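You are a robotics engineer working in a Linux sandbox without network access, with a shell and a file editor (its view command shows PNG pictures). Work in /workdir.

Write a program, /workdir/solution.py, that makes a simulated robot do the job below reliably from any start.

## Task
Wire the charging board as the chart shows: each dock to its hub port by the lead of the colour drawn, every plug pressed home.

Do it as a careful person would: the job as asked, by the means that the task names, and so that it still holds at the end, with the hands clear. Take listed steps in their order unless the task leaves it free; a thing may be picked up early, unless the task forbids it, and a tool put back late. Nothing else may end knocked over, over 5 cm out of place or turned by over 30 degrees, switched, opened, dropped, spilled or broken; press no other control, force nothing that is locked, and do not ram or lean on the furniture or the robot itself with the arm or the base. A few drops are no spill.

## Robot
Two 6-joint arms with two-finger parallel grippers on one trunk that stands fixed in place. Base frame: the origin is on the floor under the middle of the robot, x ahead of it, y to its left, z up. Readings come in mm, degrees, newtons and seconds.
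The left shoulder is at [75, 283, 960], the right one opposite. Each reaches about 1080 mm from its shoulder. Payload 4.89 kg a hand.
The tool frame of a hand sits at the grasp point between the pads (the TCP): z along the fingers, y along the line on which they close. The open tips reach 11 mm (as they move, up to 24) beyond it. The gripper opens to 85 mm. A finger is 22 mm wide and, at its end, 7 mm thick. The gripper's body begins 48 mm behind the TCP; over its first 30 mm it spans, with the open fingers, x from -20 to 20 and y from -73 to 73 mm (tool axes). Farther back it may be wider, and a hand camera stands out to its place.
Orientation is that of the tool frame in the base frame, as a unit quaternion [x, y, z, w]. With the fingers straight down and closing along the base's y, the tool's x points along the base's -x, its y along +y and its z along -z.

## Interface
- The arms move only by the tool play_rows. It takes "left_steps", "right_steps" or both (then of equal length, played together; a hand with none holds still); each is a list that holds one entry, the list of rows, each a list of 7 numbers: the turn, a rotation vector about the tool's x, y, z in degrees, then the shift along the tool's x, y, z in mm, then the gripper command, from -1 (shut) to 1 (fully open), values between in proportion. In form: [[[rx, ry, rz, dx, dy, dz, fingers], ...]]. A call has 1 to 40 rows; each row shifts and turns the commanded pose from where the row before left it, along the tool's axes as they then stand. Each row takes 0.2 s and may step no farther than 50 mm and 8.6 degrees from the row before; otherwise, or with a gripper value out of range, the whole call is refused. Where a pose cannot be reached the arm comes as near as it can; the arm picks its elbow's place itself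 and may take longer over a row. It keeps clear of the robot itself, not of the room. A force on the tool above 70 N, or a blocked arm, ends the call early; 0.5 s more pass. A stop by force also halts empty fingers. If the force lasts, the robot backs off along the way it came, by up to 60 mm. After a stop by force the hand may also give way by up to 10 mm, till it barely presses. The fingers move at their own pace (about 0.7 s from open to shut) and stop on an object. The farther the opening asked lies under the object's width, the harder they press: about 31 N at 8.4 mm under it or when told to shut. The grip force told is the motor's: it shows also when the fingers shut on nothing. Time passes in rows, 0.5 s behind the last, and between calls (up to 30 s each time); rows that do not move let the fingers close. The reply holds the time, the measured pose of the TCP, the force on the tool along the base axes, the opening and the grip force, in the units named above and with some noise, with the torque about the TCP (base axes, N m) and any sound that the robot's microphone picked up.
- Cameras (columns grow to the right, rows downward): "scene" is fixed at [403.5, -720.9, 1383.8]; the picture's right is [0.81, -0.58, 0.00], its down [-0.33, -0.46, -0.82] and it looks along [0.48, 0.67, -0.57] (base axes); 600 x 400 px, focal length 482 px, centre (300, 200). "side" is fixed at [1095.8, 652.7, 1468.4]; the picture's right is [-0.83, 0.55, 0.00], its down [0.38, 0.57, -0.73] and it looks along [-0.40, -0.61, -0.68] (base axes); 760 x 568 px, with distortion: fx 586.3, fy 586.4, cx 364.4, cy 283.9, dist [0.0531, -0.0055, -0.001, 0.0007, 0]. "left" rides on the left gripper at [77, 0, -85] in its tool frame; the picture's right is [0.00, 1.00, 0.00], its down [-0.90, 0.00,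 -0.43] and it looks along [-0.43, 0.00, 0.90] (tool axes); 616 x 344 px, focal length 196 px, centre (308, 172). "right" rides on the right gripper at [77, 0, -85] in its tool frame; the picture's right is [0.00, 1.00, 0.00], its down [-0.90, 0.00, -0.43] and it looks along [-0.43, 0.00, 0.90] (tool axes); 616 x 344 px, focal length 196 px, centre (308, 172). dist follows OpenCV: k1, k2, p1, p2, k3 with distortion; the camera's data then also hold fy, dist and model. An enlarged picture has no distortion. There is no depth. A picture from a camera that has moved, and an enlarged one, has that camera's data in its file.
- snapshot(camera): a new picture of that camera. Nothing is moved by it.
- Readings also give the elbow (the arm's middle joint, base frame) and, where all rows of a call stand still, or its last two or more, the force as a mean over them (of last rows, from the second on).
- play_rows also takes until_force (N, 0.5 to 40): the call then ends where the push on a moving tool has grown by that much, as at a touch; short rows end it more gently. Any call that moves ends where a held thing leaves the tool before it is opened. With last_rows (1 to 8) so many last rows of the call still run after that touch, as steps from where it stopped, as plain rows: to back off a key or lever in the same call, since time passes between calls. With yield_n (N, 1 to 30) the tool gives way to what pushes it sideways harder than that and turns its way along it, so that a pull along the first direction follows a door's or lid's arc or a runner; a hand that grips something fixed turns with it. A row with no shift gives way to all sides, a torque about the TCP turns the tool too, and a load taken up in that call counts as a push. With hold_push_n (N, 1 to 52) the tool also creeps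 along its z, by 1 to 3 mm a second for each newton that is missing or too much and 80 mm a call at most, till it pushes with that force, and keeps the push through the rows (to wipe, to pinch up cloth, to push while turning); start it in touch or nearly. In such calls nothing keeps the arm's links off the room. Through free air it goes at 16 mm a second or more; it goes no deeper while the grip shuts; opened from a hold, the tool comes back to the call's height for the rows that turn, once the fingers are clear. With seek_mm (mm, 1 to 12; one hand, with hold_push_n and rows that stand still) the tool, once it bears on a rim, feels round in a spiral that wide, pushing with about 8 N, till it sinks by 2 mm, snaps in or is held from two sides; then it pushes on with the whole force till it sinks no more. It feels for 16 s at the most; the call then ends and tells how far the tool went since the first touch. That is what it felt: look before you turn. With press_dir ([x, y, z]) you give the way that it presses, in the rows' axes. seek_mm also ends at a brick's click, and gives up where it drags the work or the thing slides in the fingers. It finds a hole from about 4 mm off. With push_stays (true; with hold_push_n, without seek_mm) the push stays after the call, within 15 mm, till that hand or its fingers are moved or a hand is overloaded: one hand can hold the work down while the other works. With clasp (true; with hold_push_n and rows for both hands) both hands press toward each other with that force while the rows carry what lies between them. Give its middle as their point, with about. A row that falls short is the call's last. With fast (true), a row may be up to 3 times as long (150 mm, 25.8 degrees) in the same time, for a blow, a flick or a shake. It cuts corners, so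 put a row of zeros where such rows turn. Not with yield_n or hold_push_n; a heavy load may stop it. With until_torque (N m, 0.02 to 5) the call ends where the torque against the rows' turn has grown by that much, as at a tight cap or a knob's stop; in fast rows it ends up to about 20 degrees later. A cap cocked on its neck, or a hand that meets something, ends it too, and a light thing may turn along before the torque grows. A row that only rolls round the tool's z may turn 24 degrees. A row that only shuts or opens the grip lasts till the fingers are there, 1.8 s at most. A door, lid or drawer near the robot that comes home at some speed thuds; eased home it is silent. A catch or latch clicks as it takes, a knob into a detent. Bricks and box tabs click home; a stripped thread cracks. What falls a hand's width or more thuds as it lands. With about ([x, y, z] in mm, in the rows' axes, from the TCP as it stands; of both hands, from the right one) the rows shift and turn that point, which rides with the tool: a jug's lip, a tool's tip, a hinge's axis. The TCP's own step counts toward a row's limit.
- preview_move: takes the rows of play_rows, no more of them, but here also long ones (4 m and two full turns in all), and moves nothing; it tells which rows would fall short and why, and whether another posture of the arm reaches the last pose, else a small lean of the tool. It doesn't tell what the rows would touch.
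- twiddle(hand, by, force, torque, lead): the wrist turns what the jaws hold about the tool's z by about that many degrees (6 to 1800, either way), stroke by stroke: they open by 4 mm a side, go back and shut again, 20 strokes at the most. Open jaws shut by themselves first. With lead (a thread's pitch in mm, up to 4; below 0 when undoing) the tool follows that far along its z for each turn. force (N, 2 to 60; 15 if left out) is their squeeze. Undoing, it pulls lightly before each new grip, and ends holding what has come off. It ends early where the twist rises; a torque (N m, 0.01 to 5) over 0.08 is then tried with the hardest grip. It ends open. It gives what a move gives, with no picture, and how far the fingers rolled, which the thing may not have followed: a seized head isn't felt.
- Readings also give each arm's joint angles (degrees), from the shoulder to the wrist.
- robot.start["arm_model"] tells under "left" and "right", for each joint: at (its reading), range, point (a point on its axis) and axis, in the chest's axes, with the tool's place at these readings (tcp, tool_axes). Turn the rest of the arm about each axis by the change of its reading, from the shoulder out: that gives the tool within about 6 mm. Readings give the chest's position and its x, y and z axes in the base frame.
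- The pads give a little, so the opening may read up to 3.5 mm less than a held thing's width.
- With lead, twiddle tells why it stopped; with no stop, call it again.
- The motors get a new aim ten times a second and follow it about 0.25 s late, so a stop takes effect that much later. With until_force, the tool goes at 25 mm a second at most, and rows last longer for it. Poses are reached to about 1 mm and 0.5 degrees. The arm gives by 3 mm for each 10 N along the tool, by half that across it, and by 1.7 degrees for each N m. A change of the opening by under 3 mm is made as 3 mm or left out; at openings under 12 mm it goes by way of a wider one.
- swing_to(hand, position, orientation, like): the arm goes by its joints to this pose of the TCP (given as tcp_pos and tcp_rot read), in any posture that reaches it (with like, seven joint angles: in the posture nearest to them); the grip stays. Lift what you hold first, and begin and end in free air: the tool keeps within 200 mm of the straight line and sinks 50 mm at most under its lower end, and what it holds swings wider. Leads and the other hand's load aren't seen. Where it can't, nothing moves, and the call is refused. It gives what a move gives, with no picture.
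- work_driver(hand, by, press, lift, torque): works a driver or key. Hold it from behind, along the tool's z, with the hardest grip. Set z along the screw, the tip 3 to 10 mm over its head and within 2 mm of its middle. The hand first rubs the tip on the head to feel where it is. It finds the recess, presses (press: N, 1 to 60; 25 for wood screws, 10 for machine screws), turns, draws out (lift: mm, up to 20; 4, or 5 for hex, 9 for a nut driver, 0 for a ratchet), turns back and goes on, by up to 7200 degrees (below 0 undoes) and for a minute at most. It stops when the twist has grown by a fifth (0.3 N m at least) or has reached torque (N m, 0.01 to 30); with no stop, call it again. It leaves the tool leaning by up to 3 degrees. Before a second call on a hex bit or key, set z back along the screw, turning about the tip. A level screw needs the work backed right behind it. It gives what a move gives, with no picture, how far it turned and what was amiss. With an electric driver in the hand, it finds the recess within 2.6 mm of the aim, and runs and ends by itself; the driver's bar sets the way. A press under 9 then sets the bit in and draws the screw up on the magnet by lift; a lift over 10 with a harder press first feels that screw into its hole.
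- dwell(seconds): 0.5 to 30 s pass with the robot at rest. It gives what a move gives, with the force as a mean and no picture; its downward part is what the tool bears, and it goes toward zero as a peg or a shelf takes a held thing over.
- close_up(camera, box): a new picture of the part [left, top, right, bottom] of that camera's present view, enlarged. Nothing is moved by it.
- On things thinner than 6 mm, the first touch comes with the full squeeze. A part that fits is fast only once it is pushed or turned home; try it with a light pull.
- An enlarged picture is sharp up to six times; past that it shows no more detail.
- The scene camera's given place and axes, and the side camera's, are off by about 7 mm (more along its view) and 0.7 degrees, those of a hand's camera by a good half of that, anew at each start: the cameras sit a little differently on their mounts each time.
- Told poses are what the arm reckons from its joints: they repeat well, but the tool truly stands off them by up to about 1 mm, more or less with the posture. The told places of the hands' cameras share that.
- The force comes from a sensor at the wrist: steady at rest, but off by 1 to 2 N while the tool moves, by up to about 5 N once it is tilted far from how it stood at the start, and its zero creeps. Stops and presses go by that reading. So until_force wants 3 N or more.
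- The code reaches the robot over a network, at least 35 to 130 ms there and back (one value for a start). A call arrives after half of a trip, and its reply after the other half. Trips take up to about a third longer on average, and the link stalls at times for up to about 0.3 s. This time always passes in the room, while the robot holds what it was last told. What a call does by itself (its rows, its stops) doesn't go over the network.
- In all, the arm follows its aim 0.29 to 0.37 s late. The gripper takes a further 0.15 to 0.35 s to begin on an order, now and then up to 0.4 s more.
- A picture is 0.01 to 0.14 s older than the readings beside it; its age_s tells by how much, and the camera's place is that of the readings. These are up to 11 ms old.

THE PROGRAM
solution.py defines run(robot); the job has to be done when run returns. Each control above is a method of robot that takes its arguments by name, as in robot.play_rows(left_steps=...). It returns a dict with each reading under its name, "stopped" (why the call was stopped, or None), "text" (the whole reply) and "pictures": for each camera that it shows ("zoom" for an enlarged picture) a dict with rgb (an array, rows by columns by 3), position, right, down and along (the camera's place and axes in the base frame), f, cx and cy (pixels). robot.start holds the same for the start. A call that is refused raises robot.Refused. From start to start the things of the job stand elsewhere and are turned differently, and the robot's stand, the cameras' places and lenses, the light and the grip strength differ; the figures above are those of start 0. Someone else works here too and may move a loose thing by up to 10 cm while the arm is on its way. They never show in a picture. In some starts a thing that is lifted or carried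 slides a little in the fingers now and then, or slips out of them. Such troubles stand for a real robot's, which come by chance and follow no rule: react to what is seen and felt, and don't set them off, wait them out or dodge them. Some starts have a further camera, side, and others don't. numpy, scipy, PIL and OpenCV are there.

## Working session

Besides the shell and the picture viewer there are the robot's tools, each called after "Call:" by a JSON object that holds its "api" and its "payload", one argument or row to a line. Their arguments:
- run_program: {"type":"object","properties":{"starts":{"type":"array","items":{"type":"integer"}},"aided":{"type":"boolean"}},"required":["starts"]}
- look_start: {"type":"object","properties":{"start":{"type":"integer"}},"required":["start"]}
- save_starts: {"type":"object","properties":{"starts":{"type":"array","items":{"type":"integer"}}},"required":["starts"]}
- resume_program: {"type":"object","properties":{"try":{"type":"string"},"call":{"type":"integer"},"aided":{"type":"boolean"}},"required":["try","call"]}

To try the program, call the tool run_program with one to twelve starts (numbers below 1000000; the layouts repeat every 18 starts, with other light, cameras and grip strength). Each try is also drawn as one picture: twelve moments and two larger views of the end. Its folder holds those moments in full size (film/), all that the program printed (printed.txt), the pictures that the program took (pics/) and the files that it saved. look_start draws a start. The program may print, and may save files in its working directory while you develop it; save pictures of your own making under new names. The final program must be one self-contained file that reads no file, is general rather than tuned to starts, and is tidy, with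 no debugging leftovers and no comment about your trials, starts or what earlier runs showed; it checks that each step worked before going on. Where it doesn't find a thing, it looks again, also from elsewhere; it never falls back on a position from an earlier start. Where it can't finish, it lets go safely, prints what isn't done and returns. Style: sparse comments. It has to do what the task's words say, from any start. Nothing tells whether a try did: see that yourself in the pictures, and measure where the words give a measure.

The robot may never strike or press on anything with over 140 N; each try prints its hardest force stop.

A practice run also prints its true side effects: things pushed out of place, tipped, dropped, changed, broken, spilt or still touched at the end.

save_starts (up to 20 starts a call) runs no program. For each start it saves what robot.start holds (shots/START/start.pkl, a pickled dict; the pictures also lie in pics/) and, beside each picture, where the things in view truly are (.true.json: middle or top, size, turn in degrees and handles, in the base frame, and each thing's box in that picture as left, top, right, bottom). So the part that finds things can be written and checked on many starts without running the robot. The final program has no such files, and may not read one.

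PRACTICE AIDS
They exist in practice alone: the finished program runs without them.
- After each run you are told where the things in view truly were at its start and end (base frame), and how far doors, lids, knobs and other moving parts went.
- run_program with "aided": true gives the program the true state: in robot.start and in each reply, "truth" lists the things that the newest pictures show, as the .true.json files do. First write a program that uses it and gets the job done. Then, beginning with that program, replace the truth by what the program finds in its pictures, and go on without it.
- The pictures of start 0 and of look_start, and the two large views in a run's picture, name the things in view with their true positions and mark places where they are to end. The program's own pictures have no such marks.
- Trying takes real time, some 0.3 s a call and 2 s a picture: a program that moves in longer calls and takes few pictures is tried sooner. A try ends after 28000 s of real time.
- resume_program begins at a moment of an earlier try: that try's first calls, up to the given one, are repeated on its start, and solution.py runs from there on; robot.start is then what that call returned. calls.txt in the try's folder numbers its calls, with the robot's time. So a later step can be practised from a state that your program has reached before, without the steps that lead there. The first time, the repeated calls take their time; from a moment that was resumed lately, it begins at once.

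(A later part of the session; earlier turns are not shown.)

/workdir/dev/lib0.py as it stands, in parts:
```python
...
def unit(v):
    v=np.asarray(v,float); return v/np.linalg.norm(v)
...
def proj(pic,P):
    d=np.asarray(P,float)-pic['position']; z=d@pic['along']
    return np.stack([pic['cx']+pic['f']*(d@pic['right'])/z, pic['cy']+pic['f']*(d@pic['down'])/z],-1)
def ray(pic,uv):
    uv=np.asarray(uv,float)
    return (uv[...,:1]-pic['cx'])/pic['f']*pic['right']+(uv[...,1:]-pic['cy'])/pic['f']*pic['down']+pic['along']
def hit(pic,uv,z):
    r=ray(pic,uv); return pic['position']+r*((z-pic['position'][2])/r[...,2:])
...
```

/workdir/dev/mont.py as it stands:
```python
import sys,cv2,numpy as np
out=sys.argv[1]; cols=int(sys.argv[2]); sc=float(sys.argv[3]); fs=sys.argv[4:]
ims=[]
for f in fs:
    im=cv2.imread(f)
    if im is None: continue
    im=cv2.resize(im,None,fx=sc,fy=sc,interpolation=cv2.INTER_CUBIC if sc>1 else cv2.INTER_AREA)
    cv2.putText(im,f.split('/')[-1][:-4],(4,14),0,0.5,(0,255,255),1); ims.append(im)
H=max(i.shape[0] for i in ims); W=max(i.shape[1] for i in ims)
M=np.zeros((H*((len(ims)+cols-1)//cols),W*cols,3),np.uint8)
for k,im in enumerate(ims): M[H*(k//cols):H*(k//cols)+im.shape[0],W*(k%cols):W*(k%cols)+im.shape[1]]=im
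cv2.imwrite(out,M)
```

View /workdir/v/m.png

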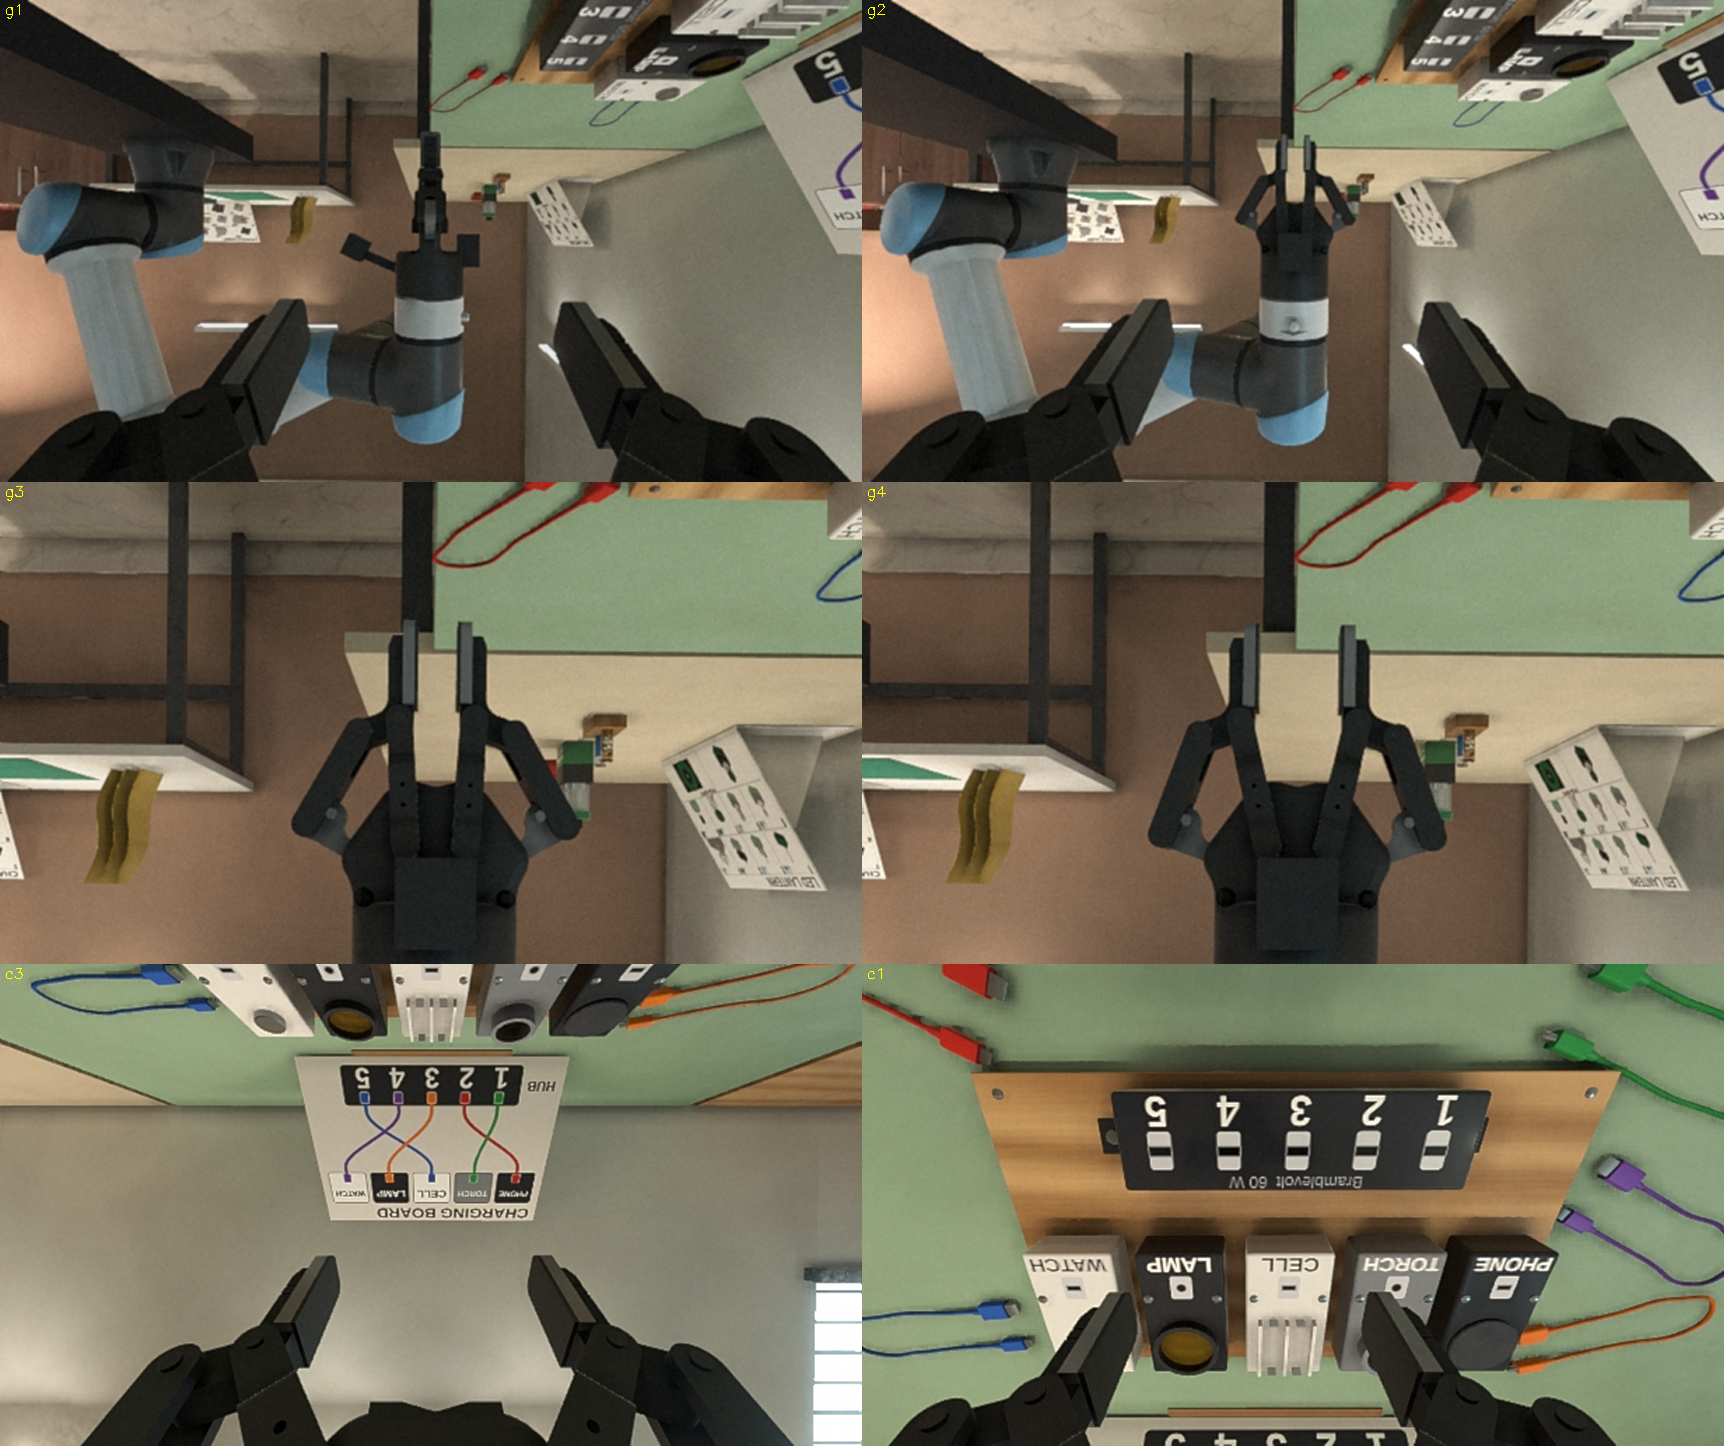

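```bash
cd /workdir/runs/007*; python3 ../../dev/mont.py ../../v/m.png 3 0.9 d0.png d1.png d2.png p0.png p1.png p4.png p2.png p3.png p5.png c2.png c5.png c7.png
```

```text
(no output)
```

View /workdir/v/m.png

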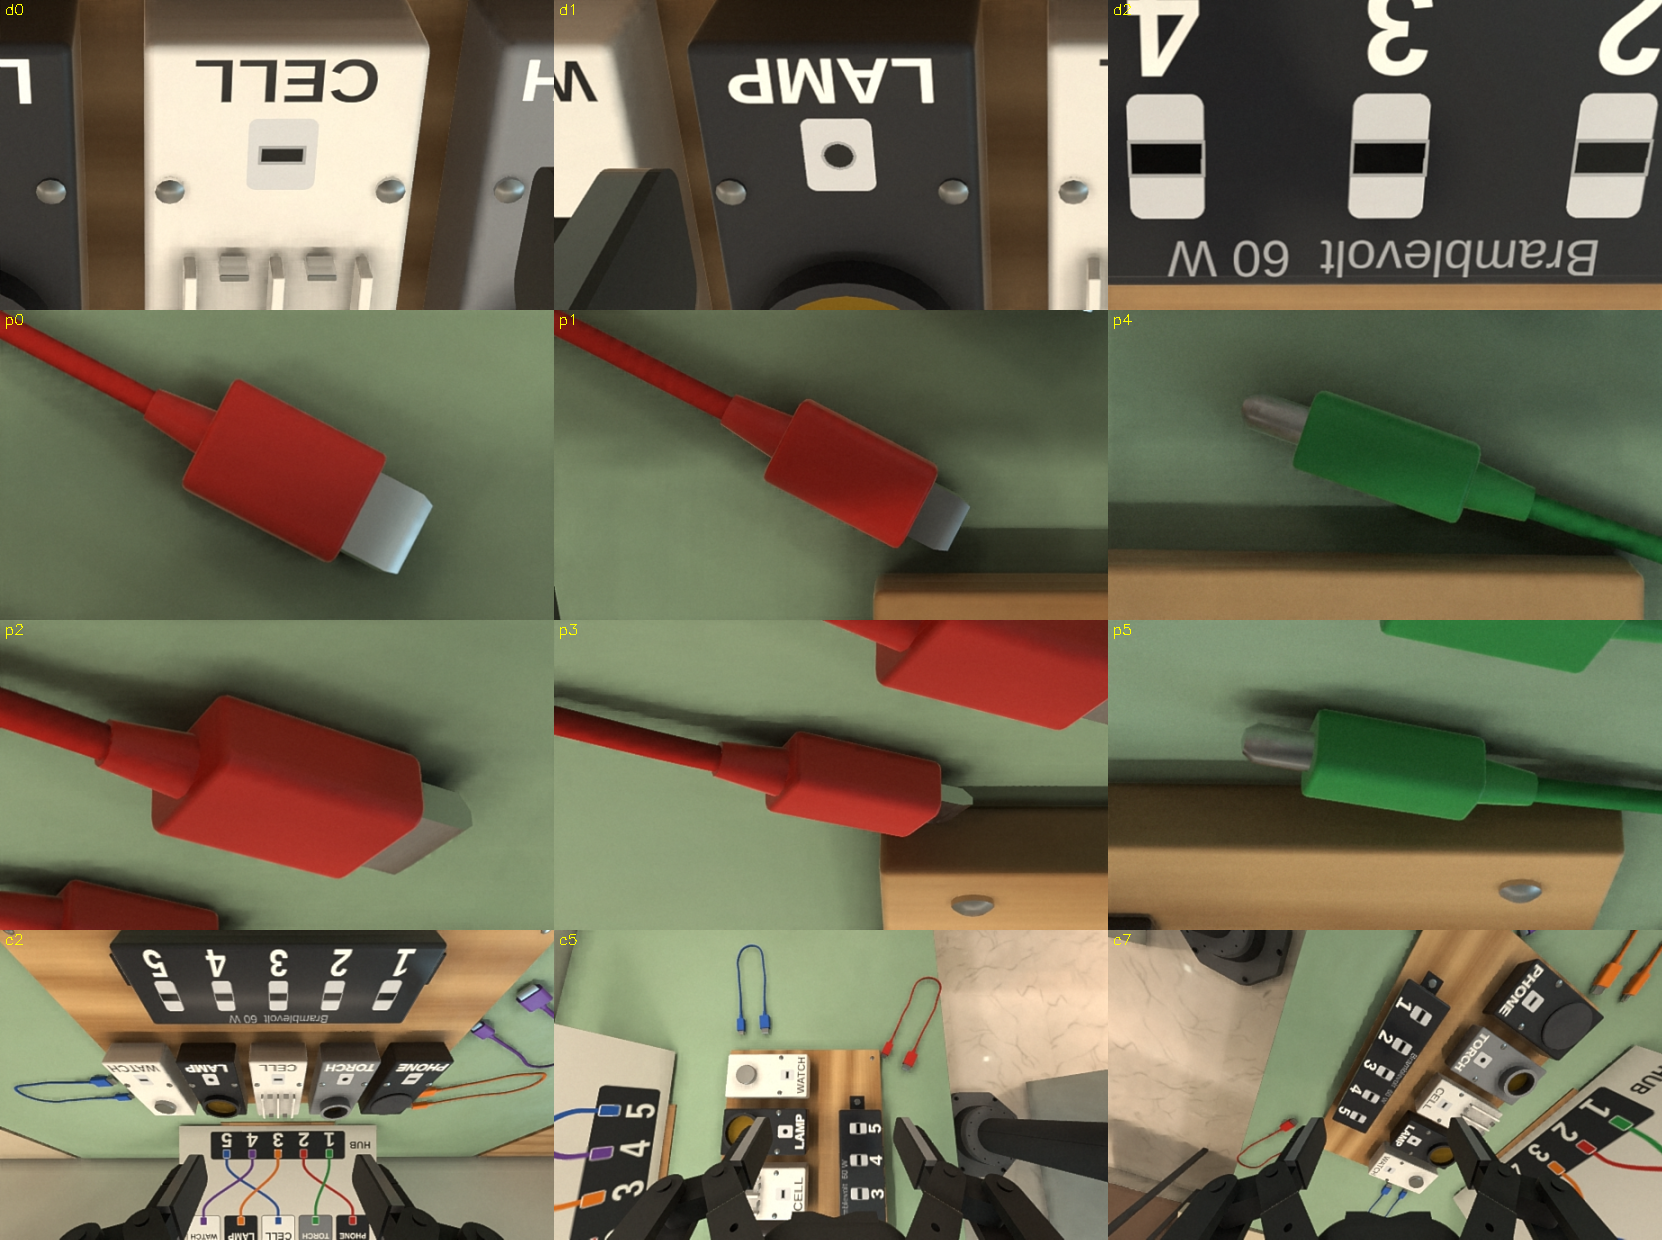

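```bash
cd /workdir; cat > dev/t2.py <<'EOF'
import sys; sys.path.insert(0,'dev')
from lib0 import *
from scipy.optimize import least_squares
d='runs/007_start0/'
def L(n): return pickle.load(open(d+n+'.pkl','rb'))[0]
def rect(pic,o,ex,ey,nx,ny,res,gray=True):
    gx,gy=np.meshgrid((np.arange(nx)-(nx-1)/2)*res,(np.arange(ny)-(ny-1)/2)*res)
    P=o+gx[...,None]*ex+gy[...,None]*ey
    uv=(proj(pic,P)-0.5).astype(np.float32)
    im=pic['rgb'].astype(np.float32)
    if gray: im=im.mean(2)
    return cv2.remap(im,uv[...,0],uv[...,1],cv2.INTER_LINEAR)
def templ(kind,res):
    hw,hh={'A':(7,7),'C':(6.5,5.5),'B':(6,6)}[kind]
    gx,gy=np.meshgrid(np.arange(-round(hw/res),round(hw/res)+1)*res,np.arange(-round(hh/res),round(hh/res)+1)*res)
    if kind=='B': sd=np.hypot(gx,gy)-3.2
    else:
        a,b={'A':(6.5,2.9),'C':(4.8,1.9)}[kind]; sd=np.maximum(abs(gx)-a,abs(gy)-b)
    if kind=='A':
        gx,gy=np.meshgrid(np.arange(-round(10/res),round(10/res)+1)*res,np.arange(-round(14/res),round(14/res)+1)*res)
        sd=np.minimum(np.maximum(abs(gx)-6.3,abs(gy)-2.8),-np.maximum(abs(gx)-7,abs(gy)-11.5))
    return cv2.GaussianBlur(np.clip(sd/res+.5,0,1).astype(np.float32),(0,0),0.5/res)
def find(pic,P,kind,res=0.25,rad=8):
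    T=templ(kind,res); n=int(rad/res)
    I=rect(pic,P,np.array([0,1.,0]),np.array([1.,0,0]),T.shape[1]+2*n,T.shape[0]+2*n,res)
    S=cv2.matchTemplate(I,T,cv2.TM_CCOEFF_NORMED); j,i=np.unravel_index(S.argmax(),S.shape)
    if not(0<i<2*n and 0<j<2*n): return None,0
    di=(S[j,i-1]-S[j,i+1])/(2*(S[j,i-1]+S[j,i+1]-2*S[j,i])); dj=(S[j-1,i]-S[j+1,i])/(2*(S[j-1,i]+S[j+1,i]-2*S[j,i]))
    return P+np.array([(j+dj-n)*res,(i+di-n)*res,0]),S[j,i]
pts=[np.array([765,74-42*k,784.]) for k in range(5)]+[np.array([865,150-80*k,784.]) for k in range(5)]
kinds='AAAAACBCBC'
names=['c0','c1','c2','c5','c6','c7','d0','d1','d2']
pics=[L(n) for n in names]; obs=[]
for i,pic in enumerate(pics):
    s=''
    for k,P in enumerate(pts):
        uv=proj(pic,P)
        if not(10<uv[0]<606 and 10<uv[1]<334): continue
        Q,sc=find(pic,P,kinds[k])
        s+=' %d:%.2f'%(k,sc)
        if sc>0.8: obs.append((i,k,proj(pic,Q)))
    print(names[i],s)
def corr(pic,x):
    C=np.column_stack([pic['right'],pic['down'],pic['along']]); C2=C@Rot.from_rotvec(np.radians(x[3:6])).as_matrix()
    return dict(pic,position=pic['position']+C@x[:3],right=C2[:,0],down=C2[:,1],along=C2[:,2])
def res(x):
    cs=[corr(p,x) for p in pics]; Ps=x[6:].reshape(-1,3)
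    return np.concatenate([(proj(cs[i],Ps[k])-uv)/cs[i]['f']*((Ps[k]-cs[i]['position'])@cs[i]['along']) for i,k,uv in obs])
r=least_squares(res,np.r_[np.zeros(6),np.ravel(pts)],loss='soft_l1',f_scale=0.3)
print(r.x[:6]); print(r.x[6:].reshape(-1,3)); e=r.fun.reshape(-1,2)
for i,n in enumerate(names):
    m=[j for j,o in enumerate(obs) if o[0]==i]; print(n,e[m].mean(0),e[m].std(0))
print(np.sqrt(np.diag(np.linalg.inv(r.jac.T@r.jac)))[:9]*0.3)
x=r.x[:6]
pickle.dump(x,open('dev/x0.pkl','wb'))
ims=[]
for n,P in(('d0',r.x[6+21:6+24]),('d1',r.x[6+24:6+27]),('d2',r.x[6+6:6+9])):
    ims.append(rect(corr(L(n),x),P,np.array([0,1.,0]),np.array([1.,0,0]),400,400,0.1,False))
cv2.imwrite('v/m.png',np.hstack(ims)[:,:,::-1])
def tri(obs):
    A=np.zeros((3,3));b=np.zeros(3)
    for pic,uv in obs:
        r=unit(ray(pic,np.array(uv))); M=np.eye(3)-np.outer(r,r); A+=M; b+=M@pic['position']
    return np.linalg.solve(A,b)
ims=[rect(corr(L('c5'),x),np.array([860,-60,z]),np.array([0,1.,0]),np.array([1.,0,0]),900,900,0.5,False) for z in(784,752)]
cv2.imwrite('v/m2.png',np.hstack(ims)[:,:,::-1])
c3=corr(L('c3'),x)
for uv in[(295,1056),(569,1056)]: print(hit(c3,(np.array(uv)-[0,964])/1.4,745))
for uv in[(331,1220),(533,1220)]: print(c3['position'],unit(ray(c3,(np.array(uv)-[0,964])/1.4)))
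EOF
python3 dev/t2.py
```

```text
c0  0:0.98 1:0.98 2:0.98 3:0.98 4:0.98 5:0.98 6:0.99 7:0.98 8:0.99 9:0.98
c1  0:0.97 1:0.98 2:0.98 3:0.98 4:0.99 5:0.99 6:0.89 7:0.99 8:0.99 9:0.99
c2  0:0.97 1:0.98 2:0.98 3:0.98 4:0.97 5:0.98 6:0.98 7:0.98 8:0.98 9:0.98
c5  2:0.98 3:0.97 4:0.98 7:0.99 8:0.99 9:0.98
c6  0:0.97 1:0.97 2:0.98 3:0.98 4:0.97 5:0.95 6:0.54 7:0.98 8:0.99 9:0.99
c7  0:0.98 1:0.98 2:0.98 3:0.97 4:0.97 5:0.99 6:0.99 7:0.98 8:0.97 9:0.97
d0  7:0.98
d1  8:0.99
d2  1:0.96 2:0.95 3:0.96
[-1.06 -1.89 -2.99 -0.31 -0.06  0.11]
[[ 764.35   74.03  784.34]
 [ 764.35   32.04  784.43]
 [ 764.35   -9.96  784.44]
 [ 764.36  -51.96  784.46]
 [ 764.34  -93.92  784.5 ]
 [ 865.42  150.21  784.56]
 [ 865.18   70.1   784.82]
 [ 865.35   -9.91  784.73]
 [ 865.32  -89.89  784.79]
 [ 865.32 -169.88  784.79]]
c0 [0.02 0.01] [0.03 0.06]
c1 [-0.02  0.03] [0.06 0.07]
c2 [-0.03  0.02] [0.03 0.04]
c5 [-0.04  0.05] [0.02 0.02]
c6 [ 0.05 -0.05] [0.03 0.03]
c7 [-0.   -0.03] [0.03 0.04]
d0 [ 0.03 -0.05] [0. 0.]
d1 [-0.05 -0.01] [0. 0.]
d2 [ 0.03 -0.01] [0.01 0.  ]
[0.26 0.3  0.19 0.06 0.05 0.04 0.19 0.29 0.51]
[1067.63 -217.55  745.  ]
[1067.05  196.92  745.  ]
[648.63  -9.56 964.49] [ 0.94 -0.34  0.07]
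[648.63  -9.56 964.49] [0.94 0.34 0.06][ WARN:0@1.762] global loadsave.cpp:1063 imwrite_ Unsupported depth image for selected encoder is fallbacked to CV_8U.
```

View /workdir/v/m.png

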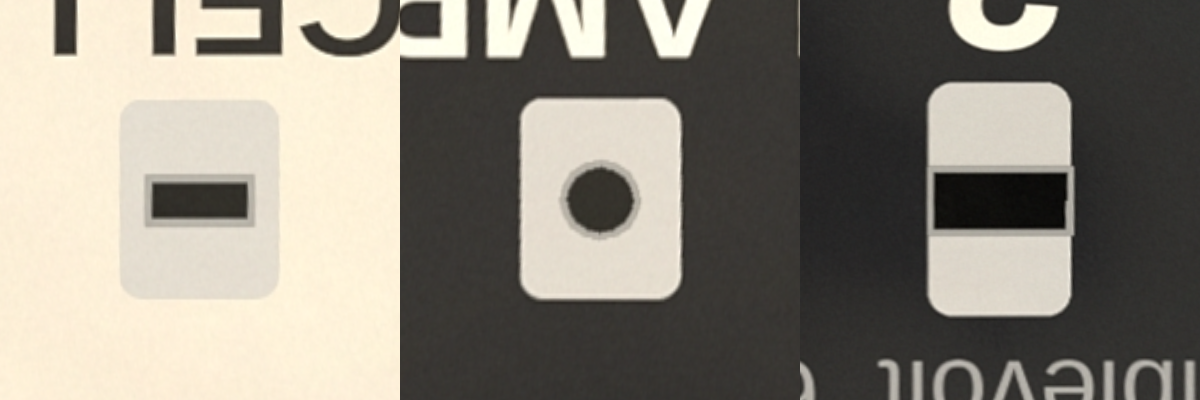

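View /workdir/v/m2.png

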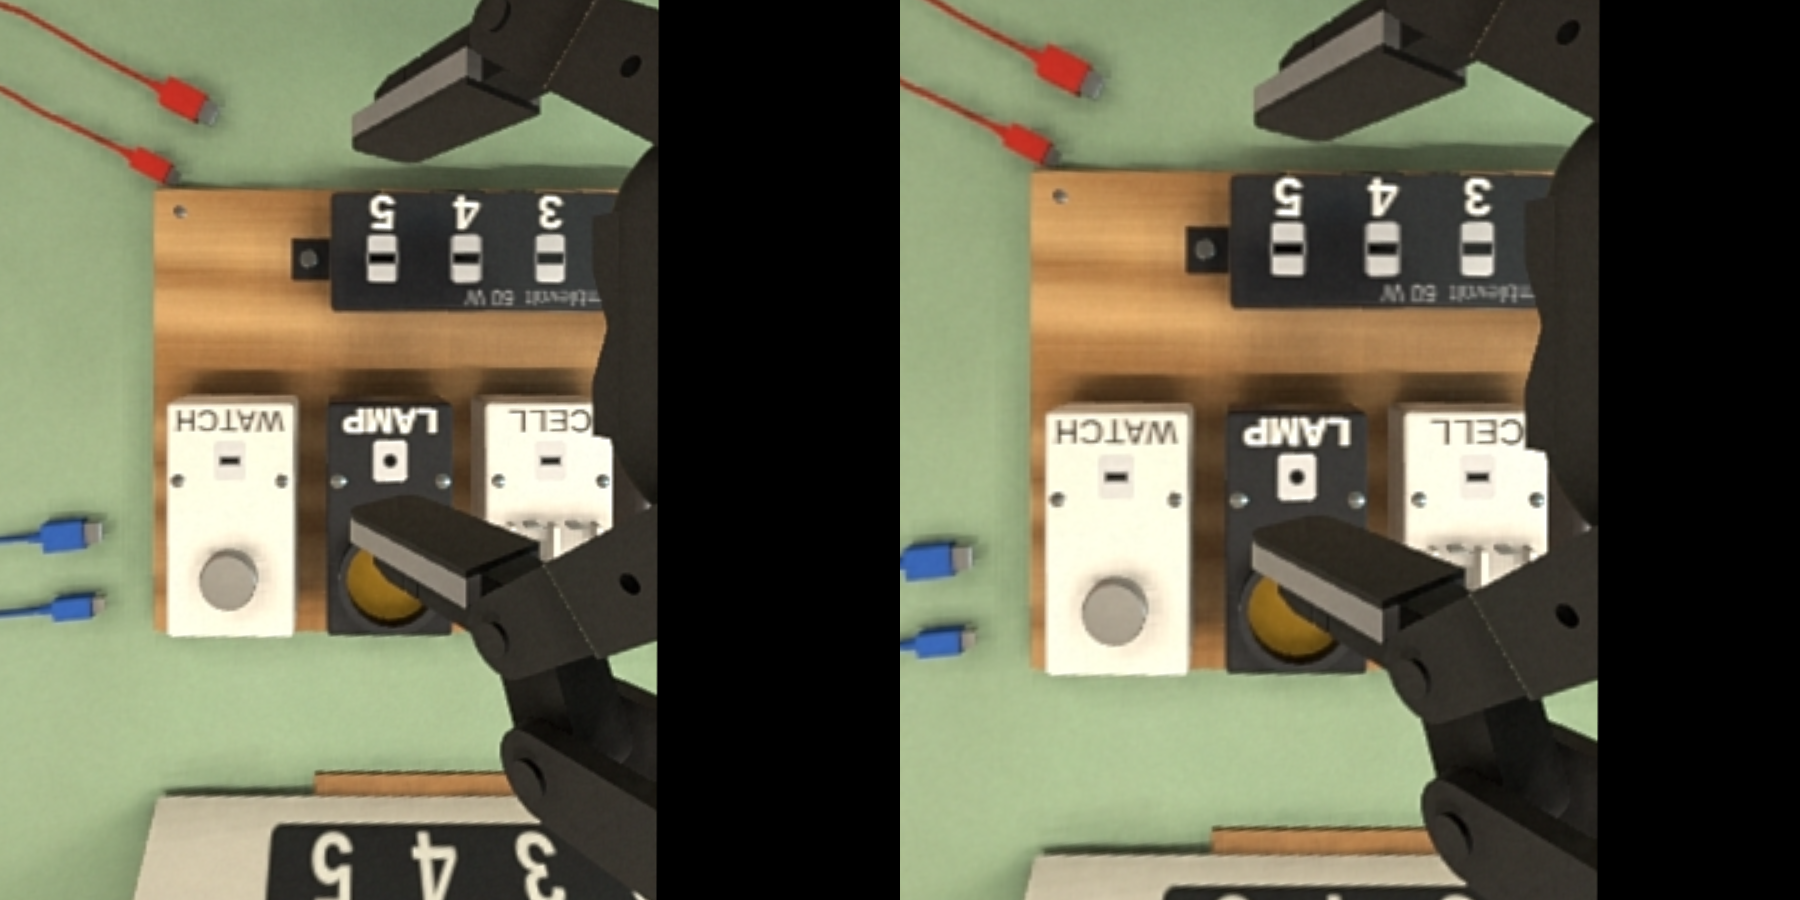

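```bash
cd /workdir; cat > dev/t3.py <<'EOF'
import sys,json; sys.path.insert(0,'dev')
from lib0 import *
from collections import defaultdict
D=defaultdict(list)
for i in range(18):
    s=pickle.load(open(f'shots/{i}/start.pkl','rb'))
    for c in('left','right','scene'):
        pic=s['pictures'][c]; im=pic['rgb']; hsv=cv2.cvtColor(im.astype(np.float32)/255,cv2.COLOR_RGB2HSV)
        for t in json.load(open(f'shots/{i}/pics/000_{c}.true.json'))['things']:
            if 'plug' in t['name'] and t['size'][0]==17 and 'box' in t:
                l,tp,r,b=t['box']
                if (r-l)*(b-tp)<120: continue
                P=hsv[tp:b,l:r].reshape(-1,3); C=im[tp:b,l:r].reshape(-1,3).astype(float)
                ch=C.max(1)-C.min(1); k=np.argsort(-ch)[:len(ch)//6]
                col=np.median(C[k],0); D[t['name']].append(cv2.cvtColor(np.float32([[col/255]]),cv2.COLOR_RGB2HSV)[0,0])
        m=(hsv[...,0]>70)&(hsv[...,0]<160)&(hsv[...,1]>0.12)&(hsv[...,2]>0.3); D['table'].append(np.median(hsv[m],0))
        m=(hsv[...,0]>15)&(hsv[...,0]<45)&(hsv[...,1]>0.42)&(hsv[...,2]>0.3); D['wood'].append(np.median(hsv[m],0))
for k,v in D.items():
    v=np.array(v); 
    if 'red' in k: v[:,0]=(v[:,0]+180)%360-180
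    print(k,len(v),*np.percentile(v,[0,10,50,90,100],axis=0).T)
EOF
python3 dev/t3.py
```

```text
green plug 45 [123.45 127.74 130.91 135.5  139.27] [0.48 0.56 0.62 0.65 0.69] [0.33 0.41 0.49 0.61 0.69]
orange plug 28 [21.   21.94 24.83 26.24 30.73] [0.62 0.66 0.79 0.84 0.85] [0.67 0.71 0.84 0.96 0.98]
purple plug 43 [253.47 262.18 270.19 275.29 281.54] [0.36 0.42 0.52 0.55 0.58] [0.39 0.45 0.53 0.65 0.7 ]
table 54 [ 77.37  82.77  92.82 108.56 129.09] [0.16 0.18 0.21 0.24 0.26] [0.43 0.5  0.59 0.71 0.77]
wood 54 [23.72 30.   31.97 34.29 36.77] [0.43 0.46 0.49 0.51 0.54] [0.36 0.46 0.56 0.68 0.71]
red plug 41 [0.   2.46 4.12 5.02 7.67] [0.62 0.73 0.81 0.84 0.85] [0.48 0.55 0.67 0.84 0.89]
blue plug 38 [216.9  217.8  218.75 219.49 221.03] [0.6  0.64 0.68 0.71 0.73] [0.42 0.51 0.63 0.73 0.83]
```

```bash
cd /workdir; cat > dev/t4.py <<'EOF'
import sys; sys.path.insert(0,'dev')
from lib0 import *
from scipy.optimize import least_squares
d='runs/007_start0/'
def L(n): return pickle.load(open(d+n+'.pkl','rb'))[0]
def corr(pic,x):
    C=np.column_stack([pic['right'],pic['down'],pic['along']]); C2=C@Rot.from_rotvec(np.radians(x[3:6])).as_matrix()
    return dict(pic,position=pic['position']+C@x[:3],right=C2[:,0],down=C2[:,1],along=C2[:,2])
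x0=pickle.load(open('dev/x0.pkl','rb'))
def mask(pic,col):
    hsv=cv2.cvtColor(cv2.GaussianBlur(pic['rgb'].astype(np.float32)/255,(0,0),0.8),cv2.COLOR_RGB2HSV)
    h0,dh,s={'red':(3,12,.5),'green':(132,25,.47)}[col]
    return ((abs((hsv[...,0]-h0+180)%360-180)<dh)&(hsv[...,1]>s)).astype(np.uint8)
def parts(L,W,T,r,rl,r0,r1):
    a=np.radians(np.arange(0,360,22.5)); 
    box=np.array([[u*L/2,np.sign(np.cos(t+.01))*(W/2-r)+r*np.cos(t),np.sign(np.sin(t+.01))*(T/2-r)+r*np.sin(t)] for u in(-1,1) for t in np.r_[a+.001,a[::4]-.02]])
    cone=np.array([[u,q*np.cos(t),q*np.sin(t)] for u,q in((-L/2,r0),(-L/2-rl,r1)) for t in a])
    return box,cone
def sd(poly,pts):
    H=cv2.convexHull(poly.astype(np.float32),returnPoints=False)[:,0]; V=poly[H]; E=np.roll(V,-1,0)-V
    N=np.stack([E[:,1],-E[:,0]],1); N/=np.linalg.norm(N,axis=1)[:,None]+1e-9
    return (pts@N.T-(V*N).sum(1)).max(1)
outs=[]
for names,col,c,yaw,dims in[(('p0','p2'),'red',[667,-205,744.5],63,[22,17,9,1,10,3,2]),(('p1','p3'),'red',[704,-225,744],63,[21,13,8,1,10,3,2]),(('p4','p5'),'green',[706,165,745],252,[22,11,10,1,10,3,2])]:
    pics=[corr(L(n),x0) if col=='red' else L(n) for n in names]
    x=np.r_[c,0,0,yaw,dims]
    cont=[np.vstack(cv2.findContours(mask(p,col),cv2.RETR_LIST,cv2.CHAIN_APPROX_NONE)[0])[:,0]+.5 for p in pics]
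    def model(x,p):
        R=Rot.from_euler('xyz',x[3:6],degrees=True).as_matrix()
        return [proj(p,x[:3]+q@R.T) for q in parts(*x[6:])]
    def res(x,sel):
        o=[]
        for p,pts in zip(pics,sel):
            k=((x[:3]-p['position'])@p['along'])/p['f']
            o.append((np.min([sd(q,pts) for q in model(x,p)],0)+.5)*k)
        return o
    for it,th in enumerate((5,2,1,0.6)):
        sel=[c_[abs(r)<th] for c_,r in zip(cont,res(x,cont))]
        if it==0: x[:6]=least_squares(lambda y:np.concatenate(res(np.r_[y,x[6:]],sel)),x[:6],loss='cauchy',f_scale=th/3).x
        else: r=least_squares(lambda y:np.concatenate(res(y,sel)),x,loss='cauchy',f_scale=th/4); x=r.x
    print(x,np.median(abs(r.fun)))
    for p,s in zip(pics,sel):
        im=p['rgb'].copy()
        for q in model(x,p): cv2.polylines(im,[cv2.convexHull(np.int32((q-.5)*16))],True,(255,255,0),1,cv2.LINE_AA,4)
        outs.append(im)
    R=Rot.from_euler('xyz',x[3:6],degrees=True).as_matrix()
    gx,gy=np.meshgrid(np.arange(616)*.1-30,np.arange(344)*.1-17.2)
    uv=(proj(pics[0],x[:3]+gx[...,None]*R[:,0]+gy[...,None]*R[:,1])-.5).astype(np.float32)
    im=cv2.remap(pics[0]['rgb'],uv[...,0],uv[...,1],1); im[::50,:]=255; im[:,::50]=255; outs.append(im)
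cv2.imwrite('v/m.png',np.vstack([np.hstack(outs[i:i+3]) for i in(0,3,6)])[:,:,::-1])
EOF
python3 dev/t4.py
```

```text
[ 667.47 -204.78  744.53   -0.55    0.15   62.91   23.86   16.62    8.18    1.49   13.21    3.5     1.65] 0.04822331687464658
[ 705.28 -223.23  744.39    5.39    0.31   62.61   21.9    11.56    8.07    0.     14.56    3.41    1.5 ] 0.07142433634477646
[704.5  165.95 743.1   -2.95   0.5  251.14  24.12  10.65  10.5    2.98  12.52   3.46   1.87] 0.05026417004823765
```

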